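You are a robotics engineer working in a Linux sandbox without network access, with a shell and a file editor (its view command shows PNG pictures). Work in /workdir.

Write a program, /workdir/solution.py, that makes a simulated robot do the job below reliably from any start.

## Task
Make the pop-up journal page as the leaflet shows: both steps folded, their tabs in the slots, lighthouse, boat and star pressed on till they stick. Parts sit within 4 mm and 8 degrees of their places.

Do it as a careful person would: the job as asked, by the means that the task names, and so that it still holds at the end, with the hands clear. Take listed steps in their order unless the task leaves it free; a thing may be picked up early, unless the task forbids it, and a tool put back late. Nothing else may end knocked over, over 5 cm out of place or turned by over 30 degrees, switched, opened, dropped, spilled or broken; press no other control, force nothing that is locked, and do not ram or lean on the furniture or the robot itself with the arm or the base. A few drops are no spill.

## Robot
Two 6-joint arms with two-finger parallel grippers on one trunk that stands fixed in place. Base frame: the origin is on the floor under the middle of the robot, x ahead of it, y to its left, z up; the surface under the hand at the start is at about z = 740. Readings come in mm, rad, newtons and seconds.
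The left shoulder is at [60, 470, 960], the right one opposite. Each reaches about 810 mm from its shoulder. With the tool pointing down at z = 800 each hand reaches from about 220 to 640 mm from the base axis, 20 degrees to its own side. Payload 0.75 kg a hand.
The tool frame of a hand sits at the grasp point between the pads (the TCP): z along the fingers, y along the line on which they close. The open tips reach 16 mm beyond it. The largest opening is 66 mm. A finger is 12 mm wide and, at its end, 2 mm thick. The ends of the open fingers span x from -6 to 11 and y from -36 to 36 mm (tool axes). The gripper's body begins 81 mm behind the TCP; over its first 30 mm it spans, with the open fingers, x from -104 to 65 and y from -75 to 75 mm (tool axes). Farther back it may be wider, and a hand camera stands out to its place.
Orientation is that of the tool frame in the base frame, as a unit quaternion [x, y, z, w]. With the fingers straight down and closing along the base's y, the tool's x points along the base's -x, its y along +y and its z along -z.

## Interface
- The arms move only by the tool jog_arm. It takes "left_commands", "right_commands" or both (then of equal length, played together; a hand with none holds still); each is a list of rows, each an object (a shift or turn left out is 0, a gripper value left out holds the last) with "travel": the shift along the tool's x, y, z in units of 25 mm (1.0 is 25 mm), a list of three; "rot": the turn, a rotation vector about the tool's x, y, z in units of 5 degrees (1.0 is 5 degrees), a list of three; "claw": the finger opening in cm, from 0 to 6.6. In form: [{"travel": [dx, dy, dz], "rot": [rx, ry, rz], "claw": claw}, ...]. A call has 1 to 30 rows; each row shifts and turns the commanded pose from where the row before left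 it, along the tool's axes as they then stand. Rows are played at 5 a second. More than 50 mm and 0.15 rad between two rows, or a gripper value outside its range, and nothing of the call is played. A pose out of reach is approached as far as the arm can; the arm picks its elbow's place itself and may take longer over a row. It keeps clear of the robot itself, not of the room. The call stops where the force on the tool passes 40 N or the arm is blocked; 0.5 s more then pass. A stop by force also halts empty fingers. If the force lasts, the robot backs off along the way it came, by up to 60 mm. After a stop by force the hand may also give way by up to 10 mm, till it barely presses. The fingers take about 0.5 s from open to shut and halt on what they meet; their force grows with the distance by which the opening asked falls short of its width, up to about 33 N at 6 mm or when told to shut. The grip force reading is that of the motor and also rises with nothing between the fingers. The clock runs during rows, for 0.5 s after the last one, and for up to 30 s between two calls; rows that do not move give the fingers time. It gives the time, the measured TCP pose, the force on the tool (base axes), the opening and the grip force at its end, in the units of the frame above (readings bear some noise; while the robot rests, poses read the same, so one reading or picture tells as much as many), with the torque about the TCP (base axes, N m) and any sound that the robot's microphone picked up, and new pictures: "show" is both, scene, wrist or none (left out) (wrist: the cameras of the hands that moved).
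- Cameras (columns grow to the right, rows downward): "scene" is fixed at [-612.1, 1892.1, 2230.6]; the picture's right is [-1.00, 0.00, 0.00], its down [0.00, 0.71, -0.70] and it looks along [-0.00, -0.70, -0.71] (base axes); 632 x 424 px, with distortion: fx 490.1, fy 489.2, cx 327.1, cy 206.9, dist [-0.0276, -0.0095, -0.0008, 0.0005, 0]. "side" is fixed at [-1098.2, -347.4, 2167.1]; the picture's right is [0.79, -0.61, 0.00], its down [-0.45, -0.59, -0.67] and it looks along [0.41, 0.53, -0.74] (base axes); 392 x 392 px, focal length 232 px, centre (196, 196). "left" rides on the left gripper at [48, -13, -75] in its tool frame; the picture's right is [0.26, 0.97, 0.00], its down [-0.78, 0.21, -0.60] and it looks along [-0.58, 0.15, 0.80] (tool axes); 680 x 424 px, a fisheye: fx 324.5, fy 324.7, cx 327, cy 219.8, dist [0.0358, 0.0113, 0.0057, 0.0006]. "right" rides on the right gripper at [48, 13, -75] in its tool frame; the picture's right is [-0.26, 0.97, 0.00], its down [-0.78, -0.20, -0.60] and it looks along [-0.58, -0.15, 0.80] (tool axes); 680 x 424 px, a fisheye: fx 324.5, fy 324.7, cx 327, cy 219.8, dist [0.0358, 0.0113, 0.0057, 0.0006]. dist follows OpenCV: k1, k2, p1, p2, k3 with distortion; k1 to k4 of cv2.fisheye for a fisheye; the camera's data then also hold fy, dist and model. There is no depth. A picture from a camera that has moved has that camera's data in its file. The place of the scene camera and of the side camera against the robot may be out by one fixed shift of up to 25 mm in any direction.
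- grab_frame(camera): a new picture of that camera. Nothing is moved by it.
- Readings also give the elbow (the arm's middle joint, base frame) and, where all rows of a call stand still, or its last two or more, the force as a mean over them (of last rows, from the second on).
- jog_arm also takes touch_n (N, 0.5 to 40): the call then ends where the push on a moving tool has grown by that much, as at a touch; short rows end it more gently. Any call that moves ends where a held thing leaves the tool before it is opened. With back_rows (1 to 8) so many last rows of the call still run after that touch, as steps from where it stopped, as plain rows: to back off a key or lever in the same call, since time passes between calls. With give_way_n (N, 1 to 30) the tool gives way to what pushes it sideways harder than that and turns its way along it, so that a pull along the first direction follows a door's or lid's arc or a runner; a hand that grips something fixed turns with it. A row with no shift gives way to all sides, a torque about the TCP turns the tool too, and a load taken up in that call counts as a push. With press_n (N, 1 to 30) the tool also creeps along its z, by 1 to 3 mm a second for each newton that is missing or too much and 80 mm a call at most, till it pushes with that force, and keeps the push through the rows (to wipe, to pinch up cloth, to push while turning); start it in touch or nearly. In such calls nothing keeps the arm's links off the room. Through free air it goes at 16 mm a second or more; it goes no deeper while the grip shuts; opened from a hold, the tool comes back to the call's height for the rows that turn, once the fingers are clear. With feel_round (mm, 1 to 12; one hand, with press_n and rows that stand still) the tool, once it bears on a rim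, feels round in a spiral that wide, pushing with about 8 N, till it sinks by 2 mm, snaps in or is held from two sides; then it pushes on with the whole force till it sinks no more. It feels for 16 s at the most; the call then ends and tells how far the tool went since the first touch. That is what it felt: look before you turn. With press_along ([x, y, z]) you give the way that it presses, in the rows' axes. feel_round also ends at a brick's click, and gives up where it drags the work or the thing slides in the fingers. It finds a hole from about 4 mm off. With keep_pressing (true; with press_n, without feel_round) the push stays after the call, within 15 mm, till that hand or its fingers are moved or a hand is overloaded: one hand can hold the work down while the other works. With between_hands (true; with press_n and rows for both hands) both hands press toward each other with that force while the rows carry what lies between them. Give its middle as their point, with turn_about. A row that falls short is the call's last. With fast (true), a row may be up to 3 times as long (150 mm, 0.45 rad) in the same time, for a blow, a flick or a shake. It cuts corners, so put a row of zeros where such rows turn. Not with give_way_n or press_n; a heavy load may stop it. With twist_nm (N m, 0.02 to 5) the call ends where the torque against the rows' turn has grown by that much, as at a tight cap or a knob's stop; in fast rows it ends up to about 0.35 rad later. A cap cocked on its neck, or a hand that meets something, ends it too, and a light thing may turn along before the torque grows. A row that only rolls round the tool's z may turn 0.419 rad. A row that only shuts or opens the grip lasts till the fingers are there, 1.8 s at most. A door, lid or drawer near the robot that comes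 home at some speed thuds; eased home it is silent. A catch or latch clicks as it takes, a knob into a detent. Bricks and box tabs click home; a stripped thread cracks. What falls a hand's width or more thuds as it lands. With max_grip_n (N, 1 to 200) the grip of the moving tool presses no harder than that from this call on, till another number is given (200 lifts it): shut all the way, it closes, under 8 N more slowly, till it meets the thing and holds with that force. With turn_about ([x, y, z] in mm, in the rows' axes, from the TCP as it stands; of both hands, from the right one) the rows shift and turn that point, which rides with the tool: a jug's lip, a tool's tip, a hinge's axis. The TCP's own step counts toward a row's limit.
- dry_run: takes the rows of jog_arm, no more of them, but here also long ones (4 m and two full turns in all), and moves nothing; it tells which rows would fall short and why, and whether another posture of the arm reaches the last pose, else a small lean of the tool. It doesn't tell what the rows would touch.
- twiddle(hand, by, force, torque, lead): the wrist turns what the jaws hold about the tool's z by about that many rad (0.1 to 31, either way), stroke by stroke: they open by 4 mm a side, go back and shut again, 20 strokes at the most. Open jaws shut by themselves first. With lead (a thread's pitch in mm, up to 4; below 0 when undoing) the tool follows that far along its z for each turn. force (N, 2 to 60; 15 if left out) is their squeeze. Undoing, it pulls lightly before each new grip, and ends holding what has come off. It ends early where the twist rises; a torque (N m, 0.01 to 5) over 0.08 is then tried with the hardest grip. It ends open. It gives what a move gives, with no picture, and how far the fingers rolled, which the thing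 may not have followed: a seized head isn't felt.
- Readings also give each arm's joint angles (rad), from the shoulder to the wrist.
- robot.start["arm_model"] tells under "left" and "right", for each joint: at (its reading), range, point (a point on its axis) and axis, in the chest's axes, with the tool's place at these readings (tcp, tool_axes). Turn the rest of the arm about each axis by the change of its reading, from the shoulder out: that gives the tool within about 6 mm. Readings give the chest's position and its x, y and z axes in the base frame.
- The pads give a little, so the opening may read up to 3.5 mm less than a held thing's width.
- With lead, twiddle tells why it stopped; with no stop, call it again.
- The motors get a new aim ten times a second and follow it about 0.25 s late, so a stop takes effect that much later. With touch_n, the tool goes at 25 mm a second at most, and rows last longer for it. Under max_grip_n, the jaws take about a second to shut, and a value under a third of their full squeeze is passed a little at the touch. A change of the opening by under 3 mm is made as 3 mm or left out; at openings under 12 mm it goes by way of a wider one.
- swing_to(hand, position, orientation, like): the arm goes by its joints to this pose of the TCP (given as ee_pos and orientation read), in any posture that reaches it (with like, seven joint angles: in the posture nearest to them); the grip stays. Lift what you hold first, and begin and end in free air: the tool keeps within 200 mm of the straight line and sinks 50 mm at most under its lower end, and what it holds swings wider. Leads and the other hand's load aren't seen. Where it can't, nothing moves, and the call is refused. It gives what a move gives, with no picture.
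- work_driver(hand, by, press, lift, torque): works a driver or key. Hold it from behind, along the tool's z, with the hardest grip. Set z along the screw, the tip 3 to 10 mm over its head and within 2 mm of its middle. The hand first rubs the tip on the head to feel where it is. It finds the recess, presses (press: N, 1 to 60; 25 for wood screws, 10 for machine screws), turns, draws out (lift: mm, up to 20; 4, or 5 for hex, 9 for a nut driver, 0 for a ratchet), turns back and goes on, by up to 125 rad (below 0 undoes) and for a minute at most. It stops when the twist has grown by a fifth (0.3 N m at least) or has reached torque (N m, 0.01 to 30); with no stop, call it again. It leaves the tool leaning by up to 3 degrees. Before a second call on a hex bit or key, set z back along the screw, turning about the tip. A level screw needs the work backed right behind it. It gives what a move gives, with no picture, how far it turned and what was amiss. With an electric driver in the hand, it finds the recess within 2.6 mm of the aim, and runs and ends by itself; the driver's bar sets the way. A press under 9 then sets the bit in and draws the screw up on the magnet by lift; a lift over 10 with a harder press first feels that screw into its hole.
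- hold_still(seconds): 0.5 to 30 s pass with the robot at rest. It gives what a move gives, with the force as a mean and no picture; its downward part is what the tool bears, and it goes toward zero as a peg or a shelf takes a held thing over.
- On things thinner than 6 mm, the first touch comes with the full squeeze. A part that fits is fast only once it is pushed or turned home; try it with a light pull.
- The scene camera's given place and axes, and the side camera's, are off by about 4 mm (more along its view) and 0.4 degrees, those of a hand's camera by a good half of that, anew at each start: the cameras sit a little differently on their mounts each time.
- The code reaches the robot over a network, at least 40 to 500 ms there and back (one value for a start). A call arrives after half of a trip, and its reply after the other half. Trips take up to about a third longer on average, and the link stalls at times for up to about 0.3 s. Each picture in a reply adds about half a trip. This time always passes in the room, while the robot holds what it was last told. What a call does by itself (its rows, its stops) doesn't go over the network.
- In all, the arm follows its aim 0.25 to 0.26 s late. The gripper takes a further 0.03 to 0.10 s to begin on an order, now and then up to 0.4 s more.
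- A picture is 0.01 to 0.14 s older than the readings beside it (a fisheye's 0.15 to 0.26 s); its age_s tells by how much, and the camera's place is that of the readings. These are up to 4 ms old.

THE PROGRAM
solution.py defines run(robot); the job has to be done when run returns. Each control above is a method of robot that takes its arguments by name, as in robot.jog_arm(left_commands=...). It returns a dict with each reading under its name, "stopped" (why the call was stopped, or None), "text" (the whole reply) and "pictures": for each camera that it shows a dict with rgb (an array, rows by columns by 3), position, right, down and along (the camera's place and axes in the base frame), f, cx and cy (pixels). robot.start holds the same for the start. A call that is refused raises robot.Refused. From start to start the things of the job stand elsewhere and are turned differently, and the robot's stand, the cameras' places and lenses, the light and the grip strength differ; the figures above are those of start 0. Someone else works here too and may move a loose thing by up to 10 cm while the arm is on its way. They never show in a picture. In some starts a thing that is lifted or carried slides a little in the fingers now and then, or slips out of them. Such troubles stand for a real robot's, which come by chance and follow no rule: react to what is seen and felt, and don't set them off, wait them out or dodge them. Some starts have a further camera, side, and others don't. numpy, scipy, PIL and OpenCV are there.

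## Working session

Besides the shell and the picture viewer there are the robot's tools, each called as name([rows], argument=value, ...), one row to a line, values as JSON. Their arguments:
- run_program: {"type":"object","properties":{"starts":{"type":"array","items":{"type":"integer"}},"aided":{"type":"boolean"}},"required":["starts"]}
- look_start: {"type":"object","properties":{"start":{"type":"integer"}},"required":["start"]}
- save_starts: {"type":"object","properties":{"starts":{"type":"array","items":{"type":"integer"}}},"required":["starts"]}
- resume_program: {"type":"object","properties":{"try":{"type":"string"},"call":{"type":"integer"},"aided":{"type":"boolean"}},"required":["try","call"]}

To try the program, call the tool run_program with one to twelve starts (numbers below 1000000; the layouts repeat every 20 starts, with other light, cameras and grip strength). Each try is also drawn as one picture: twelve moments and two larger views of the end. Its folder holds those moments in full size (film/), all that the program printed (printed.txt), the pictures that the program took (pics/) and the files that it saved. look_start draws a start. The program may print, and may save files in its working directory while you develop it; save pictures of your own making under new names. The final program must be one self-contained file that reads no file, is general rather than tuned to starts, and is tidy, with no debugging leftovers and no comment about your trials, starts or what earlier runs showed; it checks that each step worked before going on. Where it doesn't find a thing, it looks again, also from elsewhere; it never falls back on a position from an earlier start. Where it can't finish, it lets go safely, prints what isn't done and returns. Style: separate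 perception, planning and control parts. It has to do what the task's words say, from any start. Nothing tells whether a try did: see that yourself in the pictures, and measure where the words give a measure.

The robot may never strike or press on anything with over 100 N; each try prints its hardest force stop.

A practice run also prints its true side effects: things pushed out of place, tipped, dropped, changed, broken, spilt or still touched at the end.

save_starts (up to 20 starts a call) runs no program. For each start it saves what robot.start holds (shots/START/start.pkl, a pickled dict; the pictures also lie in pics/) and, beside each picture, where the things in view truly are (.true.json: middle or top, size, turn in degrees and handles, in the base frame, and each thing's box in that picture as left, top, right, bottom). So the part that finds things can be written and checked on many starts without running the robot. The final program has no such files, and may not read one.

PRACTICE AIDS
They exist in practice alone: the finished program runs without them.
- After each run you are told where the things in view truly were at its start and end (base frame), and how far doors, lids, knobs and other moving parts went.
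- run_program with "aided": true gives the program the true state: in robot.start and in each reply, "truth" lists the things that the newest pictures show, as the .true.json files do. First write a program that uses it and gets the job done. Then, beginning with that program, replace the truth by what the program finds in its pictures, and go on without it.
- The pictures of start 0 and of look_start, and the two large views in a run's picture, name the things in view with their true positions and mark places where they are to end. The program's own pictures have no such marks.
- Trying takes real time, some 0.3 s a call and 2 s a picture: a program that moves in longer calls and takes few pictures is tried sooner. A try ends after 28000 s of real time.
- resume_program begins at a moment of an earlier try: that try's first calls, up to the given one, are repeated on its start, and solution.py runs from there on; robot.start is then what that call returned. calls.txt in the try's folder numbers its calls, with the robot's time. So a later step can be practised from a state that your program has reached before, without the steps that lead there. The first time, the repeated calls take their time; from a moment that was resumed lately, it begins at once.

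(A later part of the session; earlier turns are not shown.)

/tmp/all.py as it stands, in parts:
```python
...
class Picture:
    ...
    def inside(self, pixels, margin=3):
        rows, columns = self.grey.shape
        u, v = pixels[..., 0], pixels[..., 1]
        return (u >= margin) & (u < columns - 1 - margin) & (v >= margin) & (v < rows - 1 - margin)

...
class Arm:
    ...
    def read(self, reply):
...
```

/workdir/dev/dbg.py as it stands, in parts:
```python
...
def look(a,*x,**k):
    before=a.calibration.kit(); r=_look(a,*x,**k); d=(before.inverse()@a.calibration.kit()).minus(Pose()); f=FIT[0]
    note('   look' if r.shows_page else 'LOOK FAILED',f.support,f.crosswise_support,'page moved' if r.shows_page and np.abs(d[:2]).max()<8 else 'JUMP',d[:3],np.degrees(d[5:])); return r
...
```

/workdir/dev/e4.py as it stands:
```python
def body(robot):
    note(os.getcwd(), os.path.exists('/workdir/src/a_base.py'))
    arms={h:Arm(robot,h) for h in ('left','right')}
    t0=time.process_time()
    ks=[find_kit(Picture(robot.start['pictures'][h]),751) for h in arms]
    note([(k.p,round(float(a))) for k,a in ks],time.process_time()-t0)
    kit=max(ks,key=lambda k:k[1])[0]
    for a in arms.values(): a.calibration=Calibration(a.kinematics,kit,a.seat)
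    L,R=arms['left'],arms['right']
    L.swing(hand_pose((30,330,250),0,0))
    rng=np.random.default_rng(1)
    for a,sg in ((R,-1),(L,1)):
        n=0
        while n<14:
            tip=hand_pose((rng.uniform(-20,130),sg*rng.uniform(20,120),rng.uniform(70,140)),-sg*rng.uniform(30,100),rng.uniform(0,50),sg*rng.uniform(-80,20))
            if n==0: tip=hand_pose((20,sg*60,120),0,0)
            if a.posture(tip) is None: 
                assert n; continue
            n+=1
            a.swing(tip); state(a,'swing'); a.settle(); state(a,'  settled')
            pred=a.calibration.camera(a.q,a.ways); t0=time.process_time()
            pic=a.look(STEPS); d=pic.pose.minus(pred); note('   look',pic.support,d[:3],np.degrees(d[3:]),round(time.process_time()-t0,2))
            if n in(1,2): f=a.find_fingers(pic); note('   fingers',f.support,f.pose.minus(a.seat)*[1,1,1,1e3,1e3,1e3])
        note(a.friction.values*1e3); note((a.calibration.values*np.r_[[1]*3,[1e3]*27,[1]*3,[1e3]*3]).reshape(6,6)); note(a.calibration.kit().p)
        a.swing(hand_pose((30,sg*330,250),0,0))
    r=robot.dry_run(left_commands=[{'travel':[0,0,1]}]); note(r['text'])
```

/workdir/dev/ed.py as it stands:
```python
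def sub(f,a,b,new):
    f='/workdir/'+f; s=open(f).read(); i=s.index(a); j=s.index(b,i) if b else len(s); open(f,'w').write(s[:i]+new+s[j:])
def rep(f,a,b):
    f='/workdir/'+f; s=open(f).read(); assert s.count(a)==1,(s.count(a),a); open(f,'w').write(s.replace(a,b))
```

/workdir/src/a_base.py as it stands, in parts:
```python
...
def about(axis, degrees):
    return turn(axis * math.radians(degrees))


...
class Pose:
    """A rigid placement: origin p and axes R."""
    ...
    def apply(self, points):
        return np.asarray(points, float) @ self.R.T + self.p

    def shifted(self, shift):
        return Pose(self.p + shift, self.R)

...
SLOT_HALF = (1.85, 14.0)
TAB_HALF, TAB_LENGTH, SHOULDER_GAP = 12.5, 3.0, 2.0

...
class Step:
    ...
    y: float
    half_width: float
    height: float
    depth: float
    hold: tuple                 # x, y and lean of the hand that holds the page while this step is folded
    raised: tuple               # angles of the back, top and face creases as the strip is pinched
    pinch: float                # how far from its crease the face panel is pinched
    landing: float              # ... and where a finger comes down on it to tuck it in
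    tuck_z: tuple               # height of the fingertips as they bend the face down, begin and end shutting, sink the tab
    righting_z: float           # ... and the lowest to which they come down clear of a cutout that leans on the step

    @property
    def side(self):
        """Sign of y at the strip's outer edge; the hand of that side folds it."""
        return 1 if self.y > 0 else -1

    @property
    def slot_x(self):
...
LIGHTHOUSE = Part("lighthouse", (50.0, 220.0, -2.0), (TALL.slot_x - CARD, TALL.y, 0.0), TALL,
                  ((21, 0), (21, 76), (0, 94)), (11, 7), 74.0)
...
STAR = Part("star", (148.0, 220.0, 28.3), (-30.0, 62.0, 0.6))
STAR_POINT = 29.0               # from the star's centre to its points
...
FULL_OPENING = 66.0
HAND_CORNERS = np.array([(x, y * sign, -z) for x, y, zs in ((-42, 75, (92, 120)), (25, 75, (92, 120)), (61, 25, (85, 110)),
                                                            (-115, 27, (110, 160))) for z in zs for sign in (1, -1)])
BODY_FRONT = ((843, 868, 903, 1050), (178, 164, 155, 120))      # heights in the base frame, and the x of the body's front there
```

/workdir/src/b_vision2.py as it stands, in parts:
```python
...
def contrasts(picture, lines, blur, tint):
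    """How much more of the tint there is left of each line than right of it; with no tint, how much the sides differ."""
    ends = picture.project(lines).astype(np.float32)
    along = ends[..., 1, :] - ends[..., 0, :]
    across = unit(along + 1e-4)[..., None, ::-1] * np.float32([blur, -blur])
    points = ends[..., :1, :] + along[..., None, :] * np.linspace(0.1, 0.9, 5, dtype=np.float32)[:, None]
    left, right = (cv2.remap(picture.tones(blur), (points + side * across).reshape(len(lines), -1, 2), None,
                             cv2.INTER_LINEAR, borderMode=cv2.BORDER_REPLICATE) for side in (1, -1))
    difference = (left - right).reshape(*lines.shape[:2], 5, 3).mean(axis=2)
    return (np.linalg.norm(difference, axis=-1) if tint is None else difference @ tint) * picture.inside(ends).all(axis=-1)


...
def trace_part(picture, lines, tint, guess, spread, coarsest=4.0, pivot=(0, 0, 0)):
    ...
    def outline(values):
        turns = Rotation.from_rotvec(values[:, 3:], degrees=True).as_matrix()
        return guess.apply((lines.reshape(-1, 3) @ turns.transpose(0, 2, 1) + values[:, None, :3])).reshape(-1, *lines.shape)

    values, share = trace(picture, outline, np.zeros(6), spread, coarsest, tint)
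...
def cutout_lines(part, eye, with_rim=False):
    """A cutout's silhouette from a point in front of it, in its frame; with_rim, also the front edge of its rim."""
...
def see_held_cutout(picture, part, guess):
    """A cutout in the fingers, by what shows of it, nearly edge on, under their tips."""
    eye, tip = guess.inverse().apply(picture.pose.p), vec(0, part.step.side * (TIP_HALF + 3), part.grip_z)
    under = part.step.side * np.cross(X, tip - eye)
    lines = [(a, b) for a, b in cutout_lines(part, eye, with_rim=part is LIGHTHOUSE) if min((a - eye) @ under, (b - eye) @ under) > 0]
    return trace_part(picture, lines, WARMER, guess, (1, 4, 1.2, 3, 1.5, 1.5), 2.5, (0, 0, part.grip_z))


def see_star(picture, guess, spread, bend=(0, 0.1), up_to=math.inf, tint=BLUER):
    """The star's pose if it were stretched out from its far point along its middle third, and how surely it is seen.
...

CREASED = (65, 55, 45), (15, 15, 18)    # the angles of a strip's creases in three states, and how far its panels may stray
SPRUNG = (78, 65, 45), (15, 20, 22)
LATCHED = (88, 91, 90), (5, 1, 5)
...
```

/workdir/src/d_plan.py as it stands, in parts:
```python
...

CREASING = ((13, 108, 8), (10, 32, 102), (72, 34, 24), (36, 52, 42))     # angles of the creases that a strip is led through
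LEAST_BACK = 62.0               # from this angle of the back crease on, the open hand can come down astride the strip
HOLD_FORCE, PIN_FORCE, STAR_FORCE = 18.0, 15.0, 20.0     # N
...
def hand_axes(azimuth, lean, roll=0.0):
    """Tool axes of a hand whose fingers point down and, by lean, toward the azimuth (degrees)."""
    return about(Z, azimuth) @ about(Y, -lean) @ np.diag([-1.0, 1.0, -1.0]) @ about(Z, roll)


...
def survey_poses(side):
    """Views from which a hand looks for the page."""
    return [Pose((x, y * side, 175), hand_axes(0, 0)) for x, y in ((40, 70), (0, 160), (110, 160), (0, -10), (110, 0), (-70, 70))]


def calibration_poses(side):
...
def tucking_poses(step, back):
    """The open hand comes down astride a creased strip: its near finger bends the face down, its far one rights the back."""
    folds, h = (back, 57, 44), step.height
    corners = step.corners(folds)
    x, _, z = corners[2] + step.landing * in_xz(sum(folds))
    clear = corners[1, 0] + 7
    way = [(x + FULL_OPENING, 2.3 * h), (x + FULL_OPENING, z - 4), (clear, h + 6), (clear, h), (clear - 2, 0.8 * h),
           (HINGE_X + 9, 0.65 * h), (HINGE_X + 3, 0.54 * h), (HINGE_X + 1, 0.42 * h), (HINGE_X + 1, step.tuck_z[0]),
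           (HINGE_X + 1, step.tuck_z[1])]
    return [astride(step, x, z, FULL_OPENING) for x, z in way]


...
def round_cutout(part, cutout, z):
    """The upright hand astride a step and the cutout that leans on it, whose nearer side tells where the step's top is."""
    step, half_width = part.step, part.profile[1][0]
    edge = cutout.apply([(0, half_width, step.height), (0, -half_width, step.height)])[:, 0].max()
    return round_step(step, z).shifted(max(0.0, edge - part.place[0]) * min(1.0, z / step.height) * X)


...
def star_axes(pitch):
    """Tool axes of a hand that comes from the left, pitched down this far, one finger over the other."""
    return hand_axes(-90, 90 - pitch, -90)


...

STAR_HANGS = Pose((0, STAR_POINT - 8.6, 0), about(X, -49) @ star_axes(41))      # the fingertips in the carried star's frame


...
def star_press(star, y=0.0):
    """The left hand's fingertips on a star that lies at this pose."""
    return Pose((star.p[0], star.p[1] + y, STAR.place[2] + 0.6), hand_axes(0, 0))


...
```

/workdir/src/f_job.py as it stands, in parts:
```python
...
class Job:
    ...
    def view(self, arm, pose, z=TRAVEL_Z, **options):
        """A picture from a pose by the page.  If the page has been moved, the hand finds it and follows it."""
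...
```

```bash
cd /workdir && cat -n src/f_job.py | sed -n 1,260p
```

```text
     1	
     2	
     3	# ======================================================================================
     4	# The job
     5	# ======================================================================================
     6	
     7	FULL_GRIP = 200.0               # the limit that lifts the limit on the grip
     8	LEAST_ROOM = 6.0                # between a hand and the robot's body
     9	SEEN = 0.6                      # share of an outline that must lie on edges for the thing to count as seen
    10	ASKEW_OPENING = 8.5             # the most that a card lying askew between the fingers keeps them apart
    11	MOST_MISS, MOST_TURN = 4.0, 8.0     # mm and degrees that a part may sit off its place
    12	
    13	
    14	class Job:
    15	    def __init__(self, robot):
    16	        self.robot = robot
    17	        self.flat = list(STEPS)         # the steps whose strips still lie flat
    18	        self.leans = {}                 # by how much each folded step's face leans back
    19	        self.taken = {}                 # for an arm that carries a part, the pose at which it took it
    20	        kit = self.first_glance()
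    21	        self.arms = {side: Arm(robot, hand, kit) for side, hand in ((1, "left"), (-1, "right"))}
    22	        for side, arm in self.arms.items():
    23	            arm.partner = self.arms[-side]
    24	
    25	    def first_glance(self):
    26	        """Roughly where the page lies in the base frame, or else the middle of the hands' reach."""
    27	        support, kit = 100, Pose((330, 0, TABLE_Z))
    28	        for hand in ("left", "right"):
    29	            picture = Picture(self.robot.start["pictures"][hand])
    30	            picture.pose = picture.read_pose.shifted((0, 0, -TABLE_Z))
    31	            fit = locate(picture, self.flat)
    32	            if fit.support > support:
    33	                support, kit = fit.support, flattened(picture.read_pose @ fit.pose.inverse()).shifted(TABLE_Z * Z)
    34	        return kit
    35	
    36	    # ---- getting about
    37	
    38	    def rise(self, arm, z=TRAVEL_Z):
    39	        here = arm.aim
    40	        if here.p[2] < z - 1:
    41	            arm.move(here.shifted((0, 0, z - here.p[2])), free=True)
    42	
    43	    def travel(self, arm, pose, z=TRAVEL_Z, **options):
    44	        """Up, across at height z and straight down to a pose."""
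    45	        self.rise(arm, z)
    46	        arm.swing(pose.shifted((0, 0, max(0.0, z - pose.p[2]))), **options)
    47	        if pose.p[2] < z:
    48	            arm.move(pose, free=True)
    49	
    50	    def park(self, arm):
    51	        self.travel(arm, arm.page.inverse() @ park_pose(arm.side), opening=FULL_OPENING)
    52	
    53	    def survey(self, arm):
    54	        """Looks for the page from above, from one place after another."""
    55	        for pose in survey_poses(arm.side):
    56	            if arm.posture(pose) is not None:
    57	                self.travel(arm, pose)
    58	                picture = arm.look(self.flat, least_support=80)
    59	                if picture.shows_page:
    60	                    return picture
    61	        raise Trouble("the page is not to be seen")
    62	
    63	    def view(self, arm, pose, z=TRAVEL_Z, **options):
    64	        """A picture from a pose by the page.  If the page has been moved, the hand finds it and follows it."""
    65	        self.travel(arm, pose, z, **options)
    66	        picture = arm.look(self.flat)
    67	        if not picture.shows_page:
    68	            self.survey(arm)
    69	        if np.linalg.norm(arm.aim.p - pose.p) > 10:
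    70	            arm.partner.expect_page(arm.calibration.kit())
    71	            self.travel(arm, pose, z)
    72	            picture = arm.look(self.flat)
    73	        return picture
    74	
    75	    def calibrate(self):
    76	        """Each arm learns from pictures of the page and of its fingers where its fingertips truly are."""
    77	        for arm in self.arms.values():
    78	            arm.restart()
    79	        self.park(self.arms[1])
    80	        for arm in (self.arms[-1], self.arms[1]):
    81	            arm.find_fingers(self.survey(arm))
    82	            for pose in calibration_poses(arm.side):
    83	                if arm.posture(pose) is not None:
    84	                    arm.swing(pose)
    85	                    arm.find_fingers(arm.look(self.flat, slid=0.0))
    86	            arm.home = arm.calibration.kit()
    87	            arm.partner.expect_page(arm.home)
    88	            self.park(arm)
    89	
    90	    # ---- the page
    91	
    92	    def press_down(self, arm, pose, force):
    93	        arm.move(pose.shifted((0, 0, 8)), speed=60, free=True)
    94	        arm.settle(2.0, tries=3)
    95	        arm.move(pose, speed=15)
    96	        arm.follow([arm.goal] * 3, push=-force * Z)
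    97	
    98	    def let_up(self, arm):
    99	        arm.follow([arm.goal] * 3)
   100	        arm.move(arm.aim.shifted(15 * Z), speed=20)
   101	
   102	    def hold(self, arm, pose):
   103	        """Holds the page down with the shut fingertips, at a pose or as near to it as the robot's body allows."""
   104	        self.view(arm, pose.shifted((0, 25 * arm.side, 70)), opening=FULL_OPENING)
   105	        arm.grip(0, FULL_GRIP)
   106	        self.press_down(arm, pose.shifted(max(0.0, LEAST_ROOM - arm.room(pose, HOLD_FORCE)) * X), HOLD_FORCE)
   107	
   108	    def unhold(self, arm):
   109	        self.let_up(arm)
   110	        self.park(arm)
   111	
   112	    def draw_page(self, step, distance):
   113	        """Takes the page by a folded step and slides it away from the robot's body."""
   114	        arm, grip = self.arms[step.side], step_grip(step)
   115	        self.travel(arm, grip.shifted((0.6 * step.height + 8) * Z), z=100, opening=FULL_OPENING)
   116	        arm.settle(1.5)
   117	        arm.move(grip, speed=30)
   118	        arm.grip(0, 12)
   119	        arm.wait(5)
   120	        start = arm.tip.p
   121	        arm.move(grip.shifted(distance * X), speed=15, push=0.7 * X)
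   122	        arm.follow([arm.goal])
   123	        arm.grip(FULL_OPENING)
   124	        slid = flattened(Pose(arm.tip.p - start))
   125	        arm.move(arm.aim.shifted(70 * Z), speed=30)
   126	        for each in self.arms.values():
   127	            each.calibration.move_kit(slid)
   128	        self.view(arm, step_view(step), z=85, opening=FULL_OPENING)
   129	
   130	    def make_room(self, step, uses):
   131	        """Draws the page by a step till the hands have room for these uses: (side, pose, downward force)."""
   132	        for _ in range(2):
   133	            room = min(self.arms[side].room(pose, force) for side, pose, force in uses)
   134	            if room < LEAST_ROOM - 2:
   135	                self.draw_page(step, LEAST_ROOM - room)
   136	
   137	    # ---- folding
   138	
   139	    def feel_for_end(self, step):
   140	        """Slides the far finger along the mat against the strip's end and tells where it comes to rest."""
   141	        arm, end = self.arms[step.side], step.flat_end
   142	        arm.move(flick_pose(step, end + 6, MAT_Z), speed=10, push=(0, 0, -3))
   143	        arm.move(flick_pose(step, end - 2, MAT_Z), speed=10, push=(-1.6, 0, -2))
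   144	        return arm.tip.apply((TIP_HALF, step.side * FULL_OPENING / 2, 0))
   145	
   146	    def bend_up(self, step):
   147	        """Drags the strip's end up by friction, first a little for a better hold, then till it stays bent."""
   148	        arm, end = self.arms[step.side], step.flat_end
   149	        arm.move(flick_pose(step, end + 7, 40), flick_pose(step, end + 7, 4), free=True)
   150	        poses = lifting_poses(step, self.feel_for_end(step), [(0, 0, 0), (1.5, 1.5, 1)])
   151	        arm.move(poses[0], push=(-1.7, 0, -1))
   152	        arm.move(poses[1], speed=10, push=(-1.7, 0, 0))
   153	        arm.move(poses[1].shifted((7, 0, -2)), speed=10)
   154	        poses = lifting_poses(step, self.feel_for_end(step), [(0, 0, 0), (2, 4, 4), (3, 10, 7), (6, 21, 11), (9, 33, 14)])
   155	        arm.move(poses[0], push=(-1.7, 0, -1))
   156	        arm.move(*poses[1:3], speed=20, push=(-1.7, 0, 0))
   157	        arm.move(*poses[3:], speed=40, push=(-1.2, 0, 0))
   158	        arm.move(flick_pose(step, end + 7, 55), speed=30)
   159	
   160	    def raise_strip(self, step):
   161	        """Gets a finger under the strip, raises it and pinches its face panel."""
   162	        arm, end = self.arms[step.side], step.flat_end
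   163	        self.view(arm, flick_pose(step, end - 30, 70, 20), opening=FULL_OPENING, max_grip_n=FULL_GRIP)
   164	        self.flat.remove(step)
   165	        for _ in range(7):
   166	            self.bend_up(step)
   167	            arm.move(flick_pose(step, end + 7, 1.5, 20), free=True)
   168	            arm.move(*raising_poses(step), speed=30)
   169	            arm.move(pinch_pose(step, step.raised), speed=20, spin=15, opening=16, evenly=True)
   170	            arm.grip(0)
   171	            arm.wait(2)
   172	            if arm.holds_card:
   173	                return
   174	            arm.move(flick_pose(step, end - 65, 135, 20), flick_pose(step, end - 10, 95, 20), opening=FULL_OPENING)
   175	            arm.look(self.flat)
   176	        raise Trouble("the strip keeps slipping away")
   177	
   178	    def crease(self, step):
   179	        """Leads the pinched face panel round so that each of the three creases is bent in turn."""
   180	        arm, folds = self.arms[step.side], step.raised
   181	        for target in CREASING:
   182	            arm.move(*creasing_poses(step, folds, target), speed=60, spin=40)
   183	            folds = target
   184	        arm.grip(50)
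   185	        arm.move(pinch_pose(step, folds, 40), speed=40)
   186	
   187	    def view_step(self, step):
   188	        return self.view(self.arms[step.side], step_view(step), z=130, opening=FULL_OPENING)
   189	
   190	    def push_over(self, step):
   191	        """Pushes the back panel upright, and on beyond that while it springs back.  Tells the angle that it keeps."""
   192	        arm = self.arms[step.side]
   193	        for angle in (88, 132, 140):
   194	            poses = push_over_poses(step, angle)
   195	            clear = poses[2].shifted(30 * X)
   196	            arm.move(poses[0].shifted(110 * Z), opening=0, free=True)
   197	            arm.move(poses[0], free=True)
   198	            arm.move(*poses[1:], speed=30)
   199	            arm.move(*poses[-2:1:-1], clear, speed=40)
   200	            arm.move(clear.shifted((10, 0, 100)), opening=FULL_OPENING, free=True)
   201	            (back, _, _), _ = see_step(self.view_step(step), step, *CREASED)
   202	            if back > LEAST_BACK:
   203	                return back
   204	        raise Trouble("the strip's back panel keeps springing back")
   205	
   206	    def tuck_in(self, step, back):
   207	        """Comes down astride the strip, shuts it into a box and pushes its tab down into the slot.
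   208	
   209	        The fingers rise as they shut, to keep the tab off the page, and further if it holds them apart.
   210	        """
   211	        arm, shut = self.arms[step.side], step.depth + 3.5
   212	        above, *way = tucking_poses(step, back)
   213	        self.travel(arm, above, z=130)
   214	        arm.move(*way, speed=20)
   215	        arm.clicks = 0
   216	        arm.move(astride(step, HINGE_X + 0.5, step.tuck_z[2], shut), speed=15, opening=shut, evenly=True)
   217	        if arm.opening > shut + 1:
   218	            arm.move(arm.aim.shifted(5 * Z), speed=10)
   219	        for k in range(10):
   220	            if arm.clicks or arm.opening > shut + 2.5:
   221	                break
   222	            arm.move(astride(step, HINGE_X + 0.5 + 0.8 * k, max(5.0, step.tuck_z[3] - k), shut), speed=10)
   223	        arm.grip(FULL_OPENING)
   224	        arm.move(arm.aim.shifted(90 * Z), speed=40)
   225	
   226	    def latch(self, step, back):
   227	        """Tucks the tab in till the step is seen to stand by itself."""
   228	        for _ in range(6):
   229	            self.tuck_in(step, back)
   230	            picture = self.view_step(step)
   231	            (back, _, _), share = see_step(picture, step, *LATCHED)
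   232	            if share > SEEN:
   233	                self.leans[step] = 90 - back
   234	                return
   235	            (back, _, _), _ = see_step(picture, step, *SPRUNG)
   236	            if back < LEAST_BACK:
   237	                back = self.push_over(step)
   238	        raise Trouble("the tab does not stay in its slot")
   239	
   240	    def fold(self, step):
   241	        holder = self.arms[-step.side]
   242	        self.hold(holder, folding_hold(step))
   243	        self.raise_strip(step)
   244	        self.crease(step)
   245	        self.latch(step, self.push_over(step))
   246	        self.unhold(holder)
   247	        self.make_room(step, uses_after(step))
   248	        self.park(self.arms[step.side])
   249	
   250	    # ---- the parts
   251	
   252	    def find(self, arm, part):
   253	        """Where a part waits.  If it isn't where the board keeps it, it is looked for from further off."""
   254	        home = guess = arm.page.inverse() @ Pose(part.home)
   255	        for lookout in [None] + lookouts(home):
   256	            if lookout is not None:
   257	                if arm.posture(lookout) is None:
   258	                    continue
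   259	                self.travel(arm, lookout)
   260	                guess, share = see_waiting(arm.snap(), part, home, 50)
```

```bash
cd /workdir && cat -n src/f_job.py | sed -n 260,500p; cat dev/mk.sh; cat dev/g1.py; cat dev/g2.py; cat dev/ed.py
```

```text
   260	                guess, share = see_waiting(arm.snap(), part, home, 50)
   261	                if share < SEEN or arm.posture(part_view(guess)) is None:
   262	                    continue
   263	            self.travel(arm, part_view(guess), opening=FULL_OPENING)
   264	            pose, share = see_waiting(arm.snap(), part, guess, 6)
   265	            if share > SEEN:
   266	                return pose
   267	        raise Trouble(f"the {part.name} is not to be seen")
   268	
   269	    def take_cutout(self, part, cutout):
   270	        """Pinches a cutout near its top and lifts it.  Tells the fingertips' pose in its frame, if it came along."""
   271	        arm, grip = self.arms[part.step.side], cutout_grip(part)
   272	        self.travel(arm, cutout @ grip.shifted(35 * Z), z=125, opening=30)
   273	        arm.settle(2.0, tries=3)
   274	        arm.move(cutout @ grip, speed=40, free=True)
   275	        arm.settle()
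   276	        sideways = (cutout.inverse() @ arm.tip).p[1]
   277	        arm.grip(0, 20)
   278	        arm.wait(5)
   279	        self.taken[arm], height = arm.aim, (cutout.inverse() @ arm.tip).p[2]
   280	        arm.move(arm.aim.shifted(25 * Z), speed=25)
   281	        return Pose((0, sideways, height), grip.R) if arm.holds_card else None
   282	
   283	    def aim_cutout(self, part, grip):
   284	        """Brings a held cutout in front of its place and tells how it truly sits in the fingers."""
   285	        arm, lean = self.arms[part.step.side], self.leans[part.step]
   286	        self.view(arm, cutout_landing(part, lean, 10, 55).shifted(45 * arm.side * Y) @ grip, z=part.grip_z + 55)
   287	        arm.move(cutout_landing(part, lean, 10, 30) @ grip, free=True)
   288	        hover = cutout_landing(part, lean, 2, 7)
   289	        for _ in range(3):
   290	            arm.move(hover @ grip, speed=30, free=True)
   291	            arm.settle(1.5)
   292	            cutout, share = see_held_cutout(arm.snap(), part, arm.tip @ grip.inverse())
   293	            if not arm.holds_card:
   294	                raise Trouble(f"the {part.name} has slipped out of the fingers")
   295	            if share > 0.5:
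   296	                grip = cutout.inverse() @ arm.tip
   297	                if np.abs(cutout.p - hover.p).max() < 2.5:
   298	                    break
   299	        return grip
   300	
   301	    def stand_cutout(self, part, grip):
   302	        """Stands a held cutout in front of its step, shifts it sideways into line and lets it lean on the step."""
   303	        arm, lean = self.arms[part.step.side], self.leans[part.step]
   304	        arm.move(cutout_landing(part, lean, 0, 3.5) @ grip, speed=15, free=True)
   305	        arm.settle(1.2, (0.7, 0.7, 0.5), tries=4)
   306	        landed = cutout_landing(part, lean, 0, -0.5) @ grip
   307	        arm.move(landed, speed=10)
   308	        for _ in range(4):
   309	            arm.wait(2)
   310	            miss = (arm.tip.p - landed.p) * (0.5, 0.8, 0)
   311	            if np.linalg.norm(miss) < 0.8:
   312	                break
   313	            arm.move(arm.aim.shifted(-miss), speed=5)
   314	        clear = Pose(arm.aim.p + (4, 0, -5), cutout_grip(part).R)
   315	        self.shear_off(arm)
   316	        arm.move(clear, speed=4, opening=40, evenly=True)
   317	        arm.move(clear.shifted((3, 0, 45)), speed=30)
   318	
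   319	    def shear_off(self, arm):
   320	        """Presses a part on its foot and slides the opened fingers down it, which frees them from its gum."""
   321	        stand = arm.aim
   322	        del self.taken[arm]
   323	        arm.move(stand.shifted(-5 * Z), speed=10)
   324	        arm.move(stand.shifted(-8 * Z), speed=5, opening=8)
   325	        if arm.tip.p[2] > stand.p[2] - 5:
   326	            arm.move(stand.shifted(-12 * Z), speed=10)
   327	
   328	    def view_cutout(self, part, guess):
   329	        """Where a cutout stands on the page."""
   330	        arm = self.arms[part.step.side]
   331	        for shift in (0, 25):
   332	            picture = self.view(arm, part_view(Pose(part.place)).shifted(shift * Y), z=115, opening=FULL_OPENING)
   333	            cutout, share = see_cutout(picture, part, guess, (3, 4, 0.4, 1, 4, 3))
   334	            if share > SEEN and np.linalg.norm(cutout.p - guess.p) < 15:
   335	                return cutout
   336	        raise Trouble(f"the {part.name} does not stand at its step")
   337	
   338	    def place_cutout(self, part):
   339	        """Leans a cutout on its step, anew if it has come to stand too far aside, and tells where it stands."""
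   340	        arm, cutout = self.arms[part.step.side], None
   341	        for _ in range(4):
   342	            grip = self.take_cutout(part, cutout or upright(part, self.find(arm, part)))
   343	            if grip is None:
   344	                del self.taken[arm]
   345	                cutout = cutout and self.view_cutout(part, cutout)
   346	                continue
   347	            self.stand_cutout(part, self.aim_cutout(part, grip))
   348	            cutout = self.view_cutout(part, cutout_leaning(part, self.leans[part.step]))
   349	            if abs(cutout.apply(part.middle)[1] - part.place[1]) < 2.5:
   350	                break
   351	        if cutout is None:
   352	            raise Trouble(f"the fingers don't get hold of the {part.name}")
   353	        return cutout
   354	
   355	    def press_cutout(self, part, cutout, lean):
   356	        """Squeezes a cutout and its step between the fingers, which also sets the step at the lean of the hand."""
   357	        arm, step = self.arms[part.step.side], part.step
   358	        self.hold(arm.partner, pressing_hold(step))
   359	        cutout = self.view_cutout(part, cutout)
   360	        self.travel(arm, round_cutout(part, cutout, part.grip_z + 35), z=115, opening=FULL_OPENING)
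   361	        arm.move(round_cutout(part, cutout, step.height + 8), speed=40, free=True)
   362	        arm.settle(1.2, (1, 0.4, 0.3), tries=6)
   363	        arm.move(round_cutout(part, cutout, step.height - 5), speed=15)
   364	        for z, force in squeezes(step):
   365	            arm.move(round_step(step, z, lean), speed=15)
   366	            arm.grip(0, force)
   367	            arm.wait(15)
   368	            arm.grip(FULL_OPENING)
   369	        arm.move(round_step(step, 100, lean), speed=30)
   370	        self.unhold(arm.partner)
   371	
   372	    def mount_cutout(self, part):
   373	        cutout, lean = self.place_cutout(part), 0.0
   374	        for _ in range(3):
   375	            self.press_cutout(part, cutout, lean)
   376	            cutout = self.view_cutout(part, Pose(part.place))
   377	            if part.sits(cutout, 0.7 * MOST_MISS, 0.5 * MOST_TURN):
   378	                break
   379	            lean -= 0.7 * math.degrees(cutout.R[0, 2])
   380	        self.confirm(part, cutout)
   381	        self.park(self.arms[part.step.side])
   382	
   383	    def confirm(self, part, pose):
   384	        miss, angle = part.errors(pose)
   385	        print(f"The {part.name} sits {miss:.1f} mm and {angle:.1f} degrees off its place.")
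   386	        if not part.sits(pose, MOST_MISS, MOST_TURN):
   387	            raise Trouble(f"the {part.name} is too far off its place")
   388	
   389	    def take_star(self):
   390	        """Pinches the point that juts out over the star's block and peels the star up off the block."""
   391	        arm = self.arms[1]
   392	        for _ in range(3):
   393	            star = self.find(arm, STAR)
   394	            self.travel(arm, star @ star_grip(25), z=130, opening=14)
   395	            arm.settle()
   396	            arm.move(star @ star_grip(), speed=20, free=True)
   397	            arm.settle()
   398	            arm.grip(0, 4)
   399	            arm.wait(6)
   400	            if 0.15 < arm.opening < ASKEW_OPENING:
   401	                arm.move(*[star @ star_tipped(degrees) for degrees in (10, 20, 32)], speed=15)
   402	                arm.grip(0, 15)
   403	                arm.wait(3)
   404	            if arm.holds_card:
   405	                self.taken[arm] = arm.aim
   406	                arm.move(arm.aim.shifted(30 * Z), speed=30)
   407	                return
   408	            arm.move(star @ star_grip(25), speed=20, opening=14)
   409	        raise Trouble("the fingers don't get hold of the star")
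   410	
   411	    def aim_star(self, grip, offset):
   412	        """Brings the held star just over its place, as the other hand's camera sees it, and tells its grip."""
   413	        arm, other = self.arms[1], self.arms[-1]
   414	        hover = star_hover(5).shifted(offset)
   415	        other.move(star_view(), opening=FULL_OPENING, free=True)
   416	        for _ in range(4):
   417	            star, share = see_star(other.look(self.flat), arm.tip @ grip.inverse(), (4, 4, 3, 4, 2, 4), (0, 4), 22)
   418	            if share < 0.45 or not arm.holds_card:
   419	                raise Trouble("the star is not in the fingers")
   420	            grip = star.inverse() @ arm.tip
   421	            miss, yaw = hover.apply(-STAR_POINT * Y) - star.apply(-STAR_POINT * Y), yaw_of(star)
   422	            if np.linalg.norm(miss) < 3 and abs(yaw) < 2.5:
   423	                break
   424	            arm.move(placed(about(Z, -yaw) @ star.R, -STAR_POINT * Y, hover.apply(-STAR_POINT * Y)) @ grip,
   425	                     speed=20, free=True)
   426	            arm.settle(1.5, tries=3)
   427	        return grip, arm.tip.shifted(miss - 5 * Z)
   428	
   429	    def lay_star(self):
   430	        """Lays the star down from its far point on.  The other hand pins it while the fingers are drawn off its gum."""
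   431	        arm, other = self.arms[1], self.arms[-1]
   432	        grip, offset = STAR_HANGS, vec(1, -1.5, 0)
   433	        hover = star_hover(14) @ grip
   434	        arm.move(hover.shifted((20, 145, 55)), hover.shifted(25 * Z), hover, free=True)
   435	        self.view(other, star_view(), opening=FULL_OPENING)
   436	        for tries_left in range(4, -1, -1):
   437	            grip, touch = self.aim_star(grip, offset)
   438	            poses = star_landing(touch)
   439	            arm.move(*poses, speed=15)
   440	            star, share = see_star(other.look(self.flat), Pose(STAR.place), (4, 4, 0.3, 5, 2, 4), (20, 6), 11)
   441	            miss = (star.p + Y - STAR.place) * (1, 1, 0)
   442	            other.grip(0, FULL_GRIP)
   443	            if np.linalg.norm(miss) < 2.2 and abs(yaw_of(star)) < 4 or not tries_left:
   444	                break
   445	            offset -= 0.5 * miss
   446	            self.press_down(other, star_pin().shifted((0, -35, -1)), 10)
   447	            arm.move(*poses[::-1], poses[0].shifted((0, -15, 25)), speed=20)
   448	            self.let_up(other)
   449	            arm.move(poses[0].shifted(14 * Z), speed=20, free=True)
   450	        other.move(star_pin().shifted(30 * Z))
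   451	        self.press_down(other, star_pin(), PIN_FORCE)
   452	        other.wait(10)
   453	        del self.taken[arm]
   454	        arm.grip(10)
   455	        arm.move(arm.aim.shifted(20 * Y), speed=15)
   456	        arm.move(arm.aim.shifted((0, 20, 30)), speed=30)
   457	        self.let_up(other)
   458	        other.move(star_view())
   459	        self.park(other)
   460	
   461	    def view_star(self):
   462	        """Where the star lies on the page."""
   463	        for shift in (0, 25):
   464	            picture = self.view(self.arms[1], star_press(Pose(STAR.place)).shifted((0, shift, 60)), z=120, opening=FULL_OPENING)
   465	            star, share = see_star(picture, Pose(STAR.place), (4, 4, 0.3, 0.5, 0.5, 5))
   466	            if share > SEEN:
   467	                return star
   468	        raise Trouble("the star does not lie on its place")
   469	
   470	    def press_star(self):
   471	        arm, star = self.arms[1], self.view_star()
   472	        arm.grip(0, FULL_GRIP)
   473	        for y in (0, 15, -15):
   474	            self.press_down(arm, star_press(star, y), STAR_FORCE)
   475	            arm.wait(10)
   476	            self.let_up(arm)
   477	        self.confirm(STAR, self.view_star())
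   478	
   479	    def mount_star(self):
   480	        self.take_star()
   481	        self.lay_star()
   482	        self.press_star()
   483	
   484	    # ---- the end
   485	
   486	    def let_go(self, arm):
   487	        """Ends any push, brings a carried part back to where it was taken, and moves the hand clear."""
   488	        arm.follow([arm.goal] * 3)
   489	        if arm in self.taken and arm.holds_card:
   490	            self.travel(arm, self.taken[arm], z=130)
   491	            self.shear_off(arm)
   492	        arm.grip(min(FULL_OPENING, arm.opening + 20), FULL_GRIP)
   493	        self.park(arm)
#!/bin/bash
cd /workdir; cat src/[a-g]_*.py dev/dbg.py dev/stub.py dev/$1 > solution.py; python3 -m py_compile solution.py
def body(robot): _run(robot)
def moved(arm,part,p0):
    T=things(arm.reply); return np.linalg.norm(true_part(T,part).apply(part.middle)-p0)
def body(robot):
    job=Job(robot); job.calibrate()
    try: rest(job,0)
    except Trouble as e:
        print('Stopped',e)
        for a in job.arms.values(): job.let_go(a)
        return
    print('The page is done.')
    extra=int(abs(robot.start['left_ee_pos'][0]*10))%2
    for part in (LIGHTHOUSE,BOAT):
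        st=part.step; arm=job.arms[st.side]; WATCH[0]=part; s=st.side
        c=job.view_cutout(part,Pose(part.place))
        if extra:
            global SQUEEZE
            SQUEEZE=200; _w=Arm.wait
            Arm.wait=lambda a,rows=1,**o:_w(a,90 if rows==18 else rows,**o)
            job.press_cutout(part,c); Arm.wait=_w
            c=job.view_cutout(part,Pose(part.place))
        hw,top=(21,76) if part is LIGHTHOUSE else (34,50.7)
        z=st.height+6; p0=true_part(things(arm.reply),part).apply(part.middle)
        touch=Pose(c.apply((0,s*(hw+2.3+0.42*(top-z)),z)),hand_axes(0,0))
        job.travel(arm,touch.shifted((0,12*s,25)),z=125,opening=0)
        job.hold(arm.partner,hold_pose(st,part.place[0],-104*s,41))
        arm.move(touch.shifted(6*s*Y),speed=30,free=True); arm.settle()
        arm.move(touch,speed=8); out=[]
        for f in (0.5,1,1.5,2,3,4,6,9):
            arm.follow([arm.goal]*4,push=-f*s*Y); arm.wait(2)
            d=moved(arm,part,p0); pg=things(arm.reply)['pop-up page']
            out.append('%.1fN:tip%.0f,part%.0f,yaw%d'%(f,(touch.p-arm.tip.p)[1]*s,d,pg['yaw']+90))
            if d>3.5 or (touch.p-arm.tip.p)[1]*s>14: break
        note('STICK',part.name,'extra' if extra else 'plain',*out)
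        arm.follow([arm.goal]*3); arm.move(touch.shifted((0,20*s,0)),speed=20); job.park(arm); job.unhold(arm.partner)
def sub(f,a,b,new):
    f='/workdir/'+f; s=open(f).read(); i=s.index(a); j=s.index(b,i) if b else len(s); open(f,'w').write(s[:i]+new+s[j:])
def rep(f,a,b):
    f='/workdir/'+f; s=open(f).read(); assert s.count(a)==1,(s.count(a),a); open(f,'w').write(s.replace(a,b))
```

```bash
cd /workdir && grep -n "TAB_LENGTH" -r src dev | head; cat > /tmp/e.py <<'EOF'
exec(open('/workdir/dev/ed.py').read())
rep('src/a_base.py','TAB_HALF, TAB_LENGTH, SHOULDER_GAP = 12.5, 3.0, 2.0','TAB_HALF, SHOULDER_GAP = 12.5, 2.0')
rep('src/a_base.py','''    tuck_z: tuple               # height of the fingertips as they bend the face down, begin and end shutting, sink the tab
''','''    tuck_z: tuple               # fingertips' height as they bend the face down, begin and end shutting, sink the tab
''')
sub('src/a_base.py','HAND_CORNERS =',None,'''HAND_CORNERS = np.array([(x, y * sign, -z) for x, y, zs in ((-42, 75, (92, 120)), (25, 75, (92, 120)),
                                                            (61, 25, (85, 110)), (-115, 27, (110, 160)))
                         for z in zs for sign in (1, -1)])
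BODY_FRONT = ((843, 868, 903, 1050), (178, 164, 155, 120))      # heights in the base frame, and the body's x at them
''')
rep('src/b_vision2.py','''    return (np.linalg.norm(difference, axis=-1) if tint is None else difference @ tint) * picture.inside(ends).all(axis=-1)
''','''    contrast = np.linalg.norm(difference, axis=-1) if tint is None else difference @ tint
    return contrast * picture.inside(ends).all(axis=-1)
''')
rep('src/b_vision2.py','''        return guess.apply((lines.reshape(-1, 3) @ turns.transpose(0, 2, 1) + values[:, None, :3])).reshape(-1, *lines.shape)
''','''        points = lines.reshape(-1, 3) @ turns.transpose(0, 2, 1) + values[:, None, :3]
        return guess.apply(points).reshape(-1, *lines.shape)
''')
rep('src/b_vision2.py','''    lines = [(a, b) for a, b in cutout_lines(part, eye, with_rim=part is LIGHTHOUSE) if min((a - eye) @ under, (b - eye) @ under) > 0]
''','''    lines = [(a, b) for a, b in cutout_lines(part, eye, with_rim=part is LIGHTHOUSE)
             if min((a - eye) @ under, (b - eye) @ under) > 0]
''')
rep('src/b_vision2.py','''CREASED = (65, 55, 45), (15, 15, 18)    # the angles of a strip's creases in three states, and how far its panels may stray
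''','''# The angles of a strip's creases in three states, and how far its panels may stray from them.
CREASED = (65, 55, 45), (15, 15, 18)
''')
rep('src/d_plan.py','''CREASING = ((13, 108, 8), (10, 32, 102), (72, 34, 24), (36, 52, 42))     # angles of the creases that a strip is led through
''','''CREASING = ((13, 108, 8), (10, 32, 102), (72, 34, 24), (36, 52, 42))    # crease angles that a strip is led through
''')
rep('src/d_plan.py','''    return [Pose((x, y * side, 175), hand_axes(0, 0)) for x, y in ((40, 70), (0, 160), (110, 160), (0, -10), (110, 0), (-70, 70))]
''','''    return [Pose((x, y * side, 175), hand_axes(0, 0))
            for x, y in ((40, 70), (0, 160), (110, 160), (0, -10), (110, 0), (-70, 70))]
''')
rep('src/d_plan.py','''    """The open hand comes down astride a creased strip: its near finger bends the face down, its far one rights the back."""
''','''    """The open hand comes down astride a creased strip: one finger bends the face down, the other rights the back."""
''')
rep('src/d_plan.py','''    """The upright hand astride a step and the cutout that leans on it, whose nearer side tells where the step's top is."""
''','''    """The upright hand astride a step and the cutout that leans on it, which shows where the step's top is."""
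''')
rep('src/d_plan.py','''STAR_HANGS = Pose((0, STAR_POINT - 8.6, 0), about(X, -49) @ star_axes(41))      # the fingertips in the carried star's frame
''','''STAR_HANGS = Pose((0, STAR_POINT - 8.6, 0), about(X, -49) @ star_axes(41))  # the fingertips in the carried star's frame
''')
rep('src/f_job.py','''            star, share = see_star(other.look(self.flat), Pose(STAR.place), (4, 4, 0.3, 5, 2, 4), (20, 6), 11)
''','''            star, _ = see_star(other.look(self.flat), Pose(STAR.place), (4, 4, 0.3, 5, 2, 4), (20, 6), 11)
''')
rep('src/f_job.py','''        for shift in (0, 25):
            picture = self.view(self.arms[1], star_press(Pose(STAR.place)).shifted((0, shift, 60)), z=120, opening=FULL_OPENING)
''','''        above = star_press(Pose(STAR.place)).shifted(60 * Z)
        for shift in (0, 25):
            picture = self.view(self.arms[1], above.shifted(shift * Y), z=120, opening=FULL_OPENING)
''')
EOF
python3 /tmp/e.py; cat src/[a-g]_*.py | awk 'length>120{print NR": "length}' ; cat dev/dbg.py dev/stub.py
```

```text
src/a_base.py:122:TAB_HALF, TAB_LENGTH, SHOULDER_GAP = 12.5, 3.0, 2.0
448: 122
461: 121
734: 122
905: 121
1399: 122


import pickle, os, time, inspect, builtins
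np.set_printoptions(precision=1, suppress=True, linewidth=200)
NAMES={'lighthouse':'gummed lighthouse cutout','boat':'gummed boat cutout','star':'gummed paper star'}
class Rec:
    def __init__(s, robot): s.robot=robot; s.start=robot.start; s.Refused=robot.Refused; s.log=[]; s.n=0; s.last=robot.start
    def __getattr__(s, name):
        def call(**kw):
            r=getattr(s.robot,name)(**kw); s.n+=1; s.last=r; return r
        return call
_out=[]; _pics=[]; CALL0=0; WATCH=[None]
def note(*a): _out.append(re.sub(r'\[ +','[',re.sub(r' +',' ',' '.join(str(x) for x in a))).replace('.0,',',').replace('.0]',']').replace('. ',' ').replace('.]',']'))
def things(r): return {t['name']:t for t in r.get('truth') or []}
def folds_of(r,step): return [things(r).get(f'pop-up page {step.name} {p}',{}).get('now') for p in ('back','top','face')]
def where():
    return next((f'{f.function}:{f.lineno-JOB_LINE}' for f in inspect.stack(0) if isinstance(f.frame.f_locals.get('self'),Job) and f.function not in('travel','rise','park','look','view','view_step','g')),'')
def true_part(T,part):
    pg=T['pop-up page']; t=T[NAMES[part.name]]; P=Pose(pg['centre'],about(Z,pg['yaw']+90))
    c=P.inverse().apply(t['centre'])-(0,0,.8); R=about(Z,t['yaw']-pg['yaw'])
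    if part is STAR: return Pose(c,R@about(X,t['tilt']))
    R=R@about(Y,90-t['tilt']); return Pose(c-R@Z*t['size'][1]/2,R)
def seen(r):
    T=things(r); out=[]; pg=T.get('pop-up page')
    if pg: out.append('pg%d,%d,%d'%(*pg['centre'][:2],pg['yaw']+90))
    w=WATCH[0]
    if isinstance(w,Step):
        f=folds_of(r,w)
        if None not in f: c=w.corners(f); out+=[np.round(f).astype(int),'tab',(c[3]+3*in_xz(sum(f)))[[0,2]]]
    elif isinstance(w,Part) and pg and NAMES[w.name] in T:
        t=T[NAMES[w.name]]; out+=[true_part(T,w).p,'yaw',t['yaw']-pg['yaw'],'tilt',t['tilt']]
        if w.step and None not in folds_of(r,w.step): out.append(np.round(folds_of(r,w.step)).astype(int))
    return out
_play=Arm.play
def play(a,commands,openings=(),**o):
    n0=a.clicks
    try: _play(a,commands,openings,**o)
    finally: note('#%d'%(a.robot.n+CALL0),where(),a.hand[0],a.tip.p.round(),'m',a.tip.p-a.aim.p,'w',a.opening,'g%.0f'%a.reply[a.hand+'_grip_force'],*seen(a.reply),*([a.reply['heard']] if a.reply.get('heard') else []),*(['STOP '+a.reply['stopped'][:50]] if a.reply['stopped'] else []))
Arm.play=play
_snap=Arm.snap
def _slim():
    for e in _pics:
        if 'pic' in e: p=e.pop('pic'); e['pose']=(p.pose.p,p.pose.R)
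def snap(a):
    _slim(); p=_snap(a); n=a.robot.n+CALL0; cv2.imwrite('p%03d.png'%n,p.rgb[::-1,::-1,::-1].astype(np.uint8))
    d=a.reply['pictures'][a.hand]; _pics.append(dict(n=n,where=where(),hand=a.hand,data=dict(d),truth=a.reply.get('truth'),pic=p,opening=a.opening)); return p
Arm.snap=snap
_look=Arm.look
_locate=locate; FIT=[None]
def locate(*a,**k): FIT[0]=_locate(*a,**k); return FIT[0]
def look(a,*x,**k):
    before=a.calibration.kit(); r=_look(a,*x,**k); d=(before.inverse()@a.calibration.kit()).minus(Pose()); f=FIT[0]
    note('   look' if r.shows_page else 'LOOK FAILED',f.support,f.crosswise_support,'page moved' if r.shows_page and np.abs(d[:2]).max()<8 else 'JUMP',d[:3],np.degrees(d[5:])); return r
Arm.look=look
def dump():
    open('notes.txt','w').write('\n'.join(_out)+'\n')
    _slim()
    pickle.dump(_pics,open('pics.pkl','wb'))
JOB_LINE=Job.__init__.__code__.co_firstlineno-8
_run=run
def run(robot):
    robot=Rec(robot)
    try: body(robot)
    except Exception as e:
        import traceback; note(traceback.format_exc()[-900:]); print(repr(e))
    finally: dump()
def checkpoint(name,job):
    robot=job.robot
    class P(pickle.Pickler):
        def persistent_id(s,o): return 'robot' if o is robot else o.name if isinstance(o,(Step,Part)) else None
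        def reducer_override(s,o):
            if isinstance(o,type) and o.__name__ in globals() and globals()[o.__name__] is o and o.__module__==__name__: return (eval,('__import__("builtins")._G["%s"]'%o.__name__,))
            return NotImplemented
    with open(name+'.ck','wb') as f: P(f).dump((robot.n+CALL0,job))
    note('checkpoint',name,robot.n+CALL0)
def restore(run,name,robot):
    global CALL0
    builtins._G=globals()
    class U(pickle.Unpickler):
        def persistent_load(s,p): return {'robot':robot,**{o.name:o for o in(TALL,LOW,LIGHTHOUSE,BOAT,STAR)}}[p]
    CALL0,job=U(open(f'/workdir/runs/{run}/{name}.ck','rb')).load()
    return job
def _logged(f):
    def g(picture,*a,**k):
        pose,share=f(picture,*a,**k); part=a[0] if isinstance(a[0],Part) else STAR; T={t['name']:t for t in _pics[-1]['truth'] or []}
        t=true_part(T,part) if 'pop-up page' in T and NAMES[part.name] in T else None
        note('SEE',where().split(':')[0],part.name[:4],pose.apply(part.middle),round(yaw_of(pose),1),'sh',round(share,2),*(['err',pose.apply(part.middle)-t.apply(part.middle),round(yaw_of(pose)-yaw_of(t),1)] if t else [])); return pose,share
    return g
see_star,see_cutout,see_held_cutout=map(_logged,(see_star,see_cutout,see_held_cutout))
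_see_step=see_step
def see_step(picture,step,*a):
    f,s=_see_step(picture,step,*a); t=folds_of(_pics[-1],step); note('SEE',where().split(':')[0],step.name[:4],f.round(),round(s,2),'true',None if None in t else np.round(t)); return f,s
def _stage(name):
    f=getattr(Job,name)
    def g(job,*a):
        w=[x for x in a if isinstance(x,(Step,Part))]; WATCH[0]=w[0] if w else STAR if 'star' in name else WATCH[0]
        job.args=a; checkpoint(name+('.'+WATCH[0].name.split()[0] if WATCH[0] else ''),job); return f(job,*a)
    setattr(Job,name,g)
for _n in ('fold','raise_strip','push_over','latch','make_room','mount_cutout','stand_cutout','press_cutout','take_star','lay_star','press_star'): _stage(_n)
_room=Arm.room
def room(a,*x):
    r=_room(a,*x); note('   room',a.hand,x[0].p.round(),round(r,1)); return r
Arm.room=room
_print=print
def print(*a): note('PRINT',*a); _print(*a)
def rest(job,k):
    for f in [lambda:job.fold(TALL),lambda:job.fold(LOW),lambda:job.mount_cutout(LIGHTHOUSE),lambda:job.mount_cutout(BOAT),job.mount_star][k:]: f()
    for a in job.arms.values(): job.let_go(a)
```

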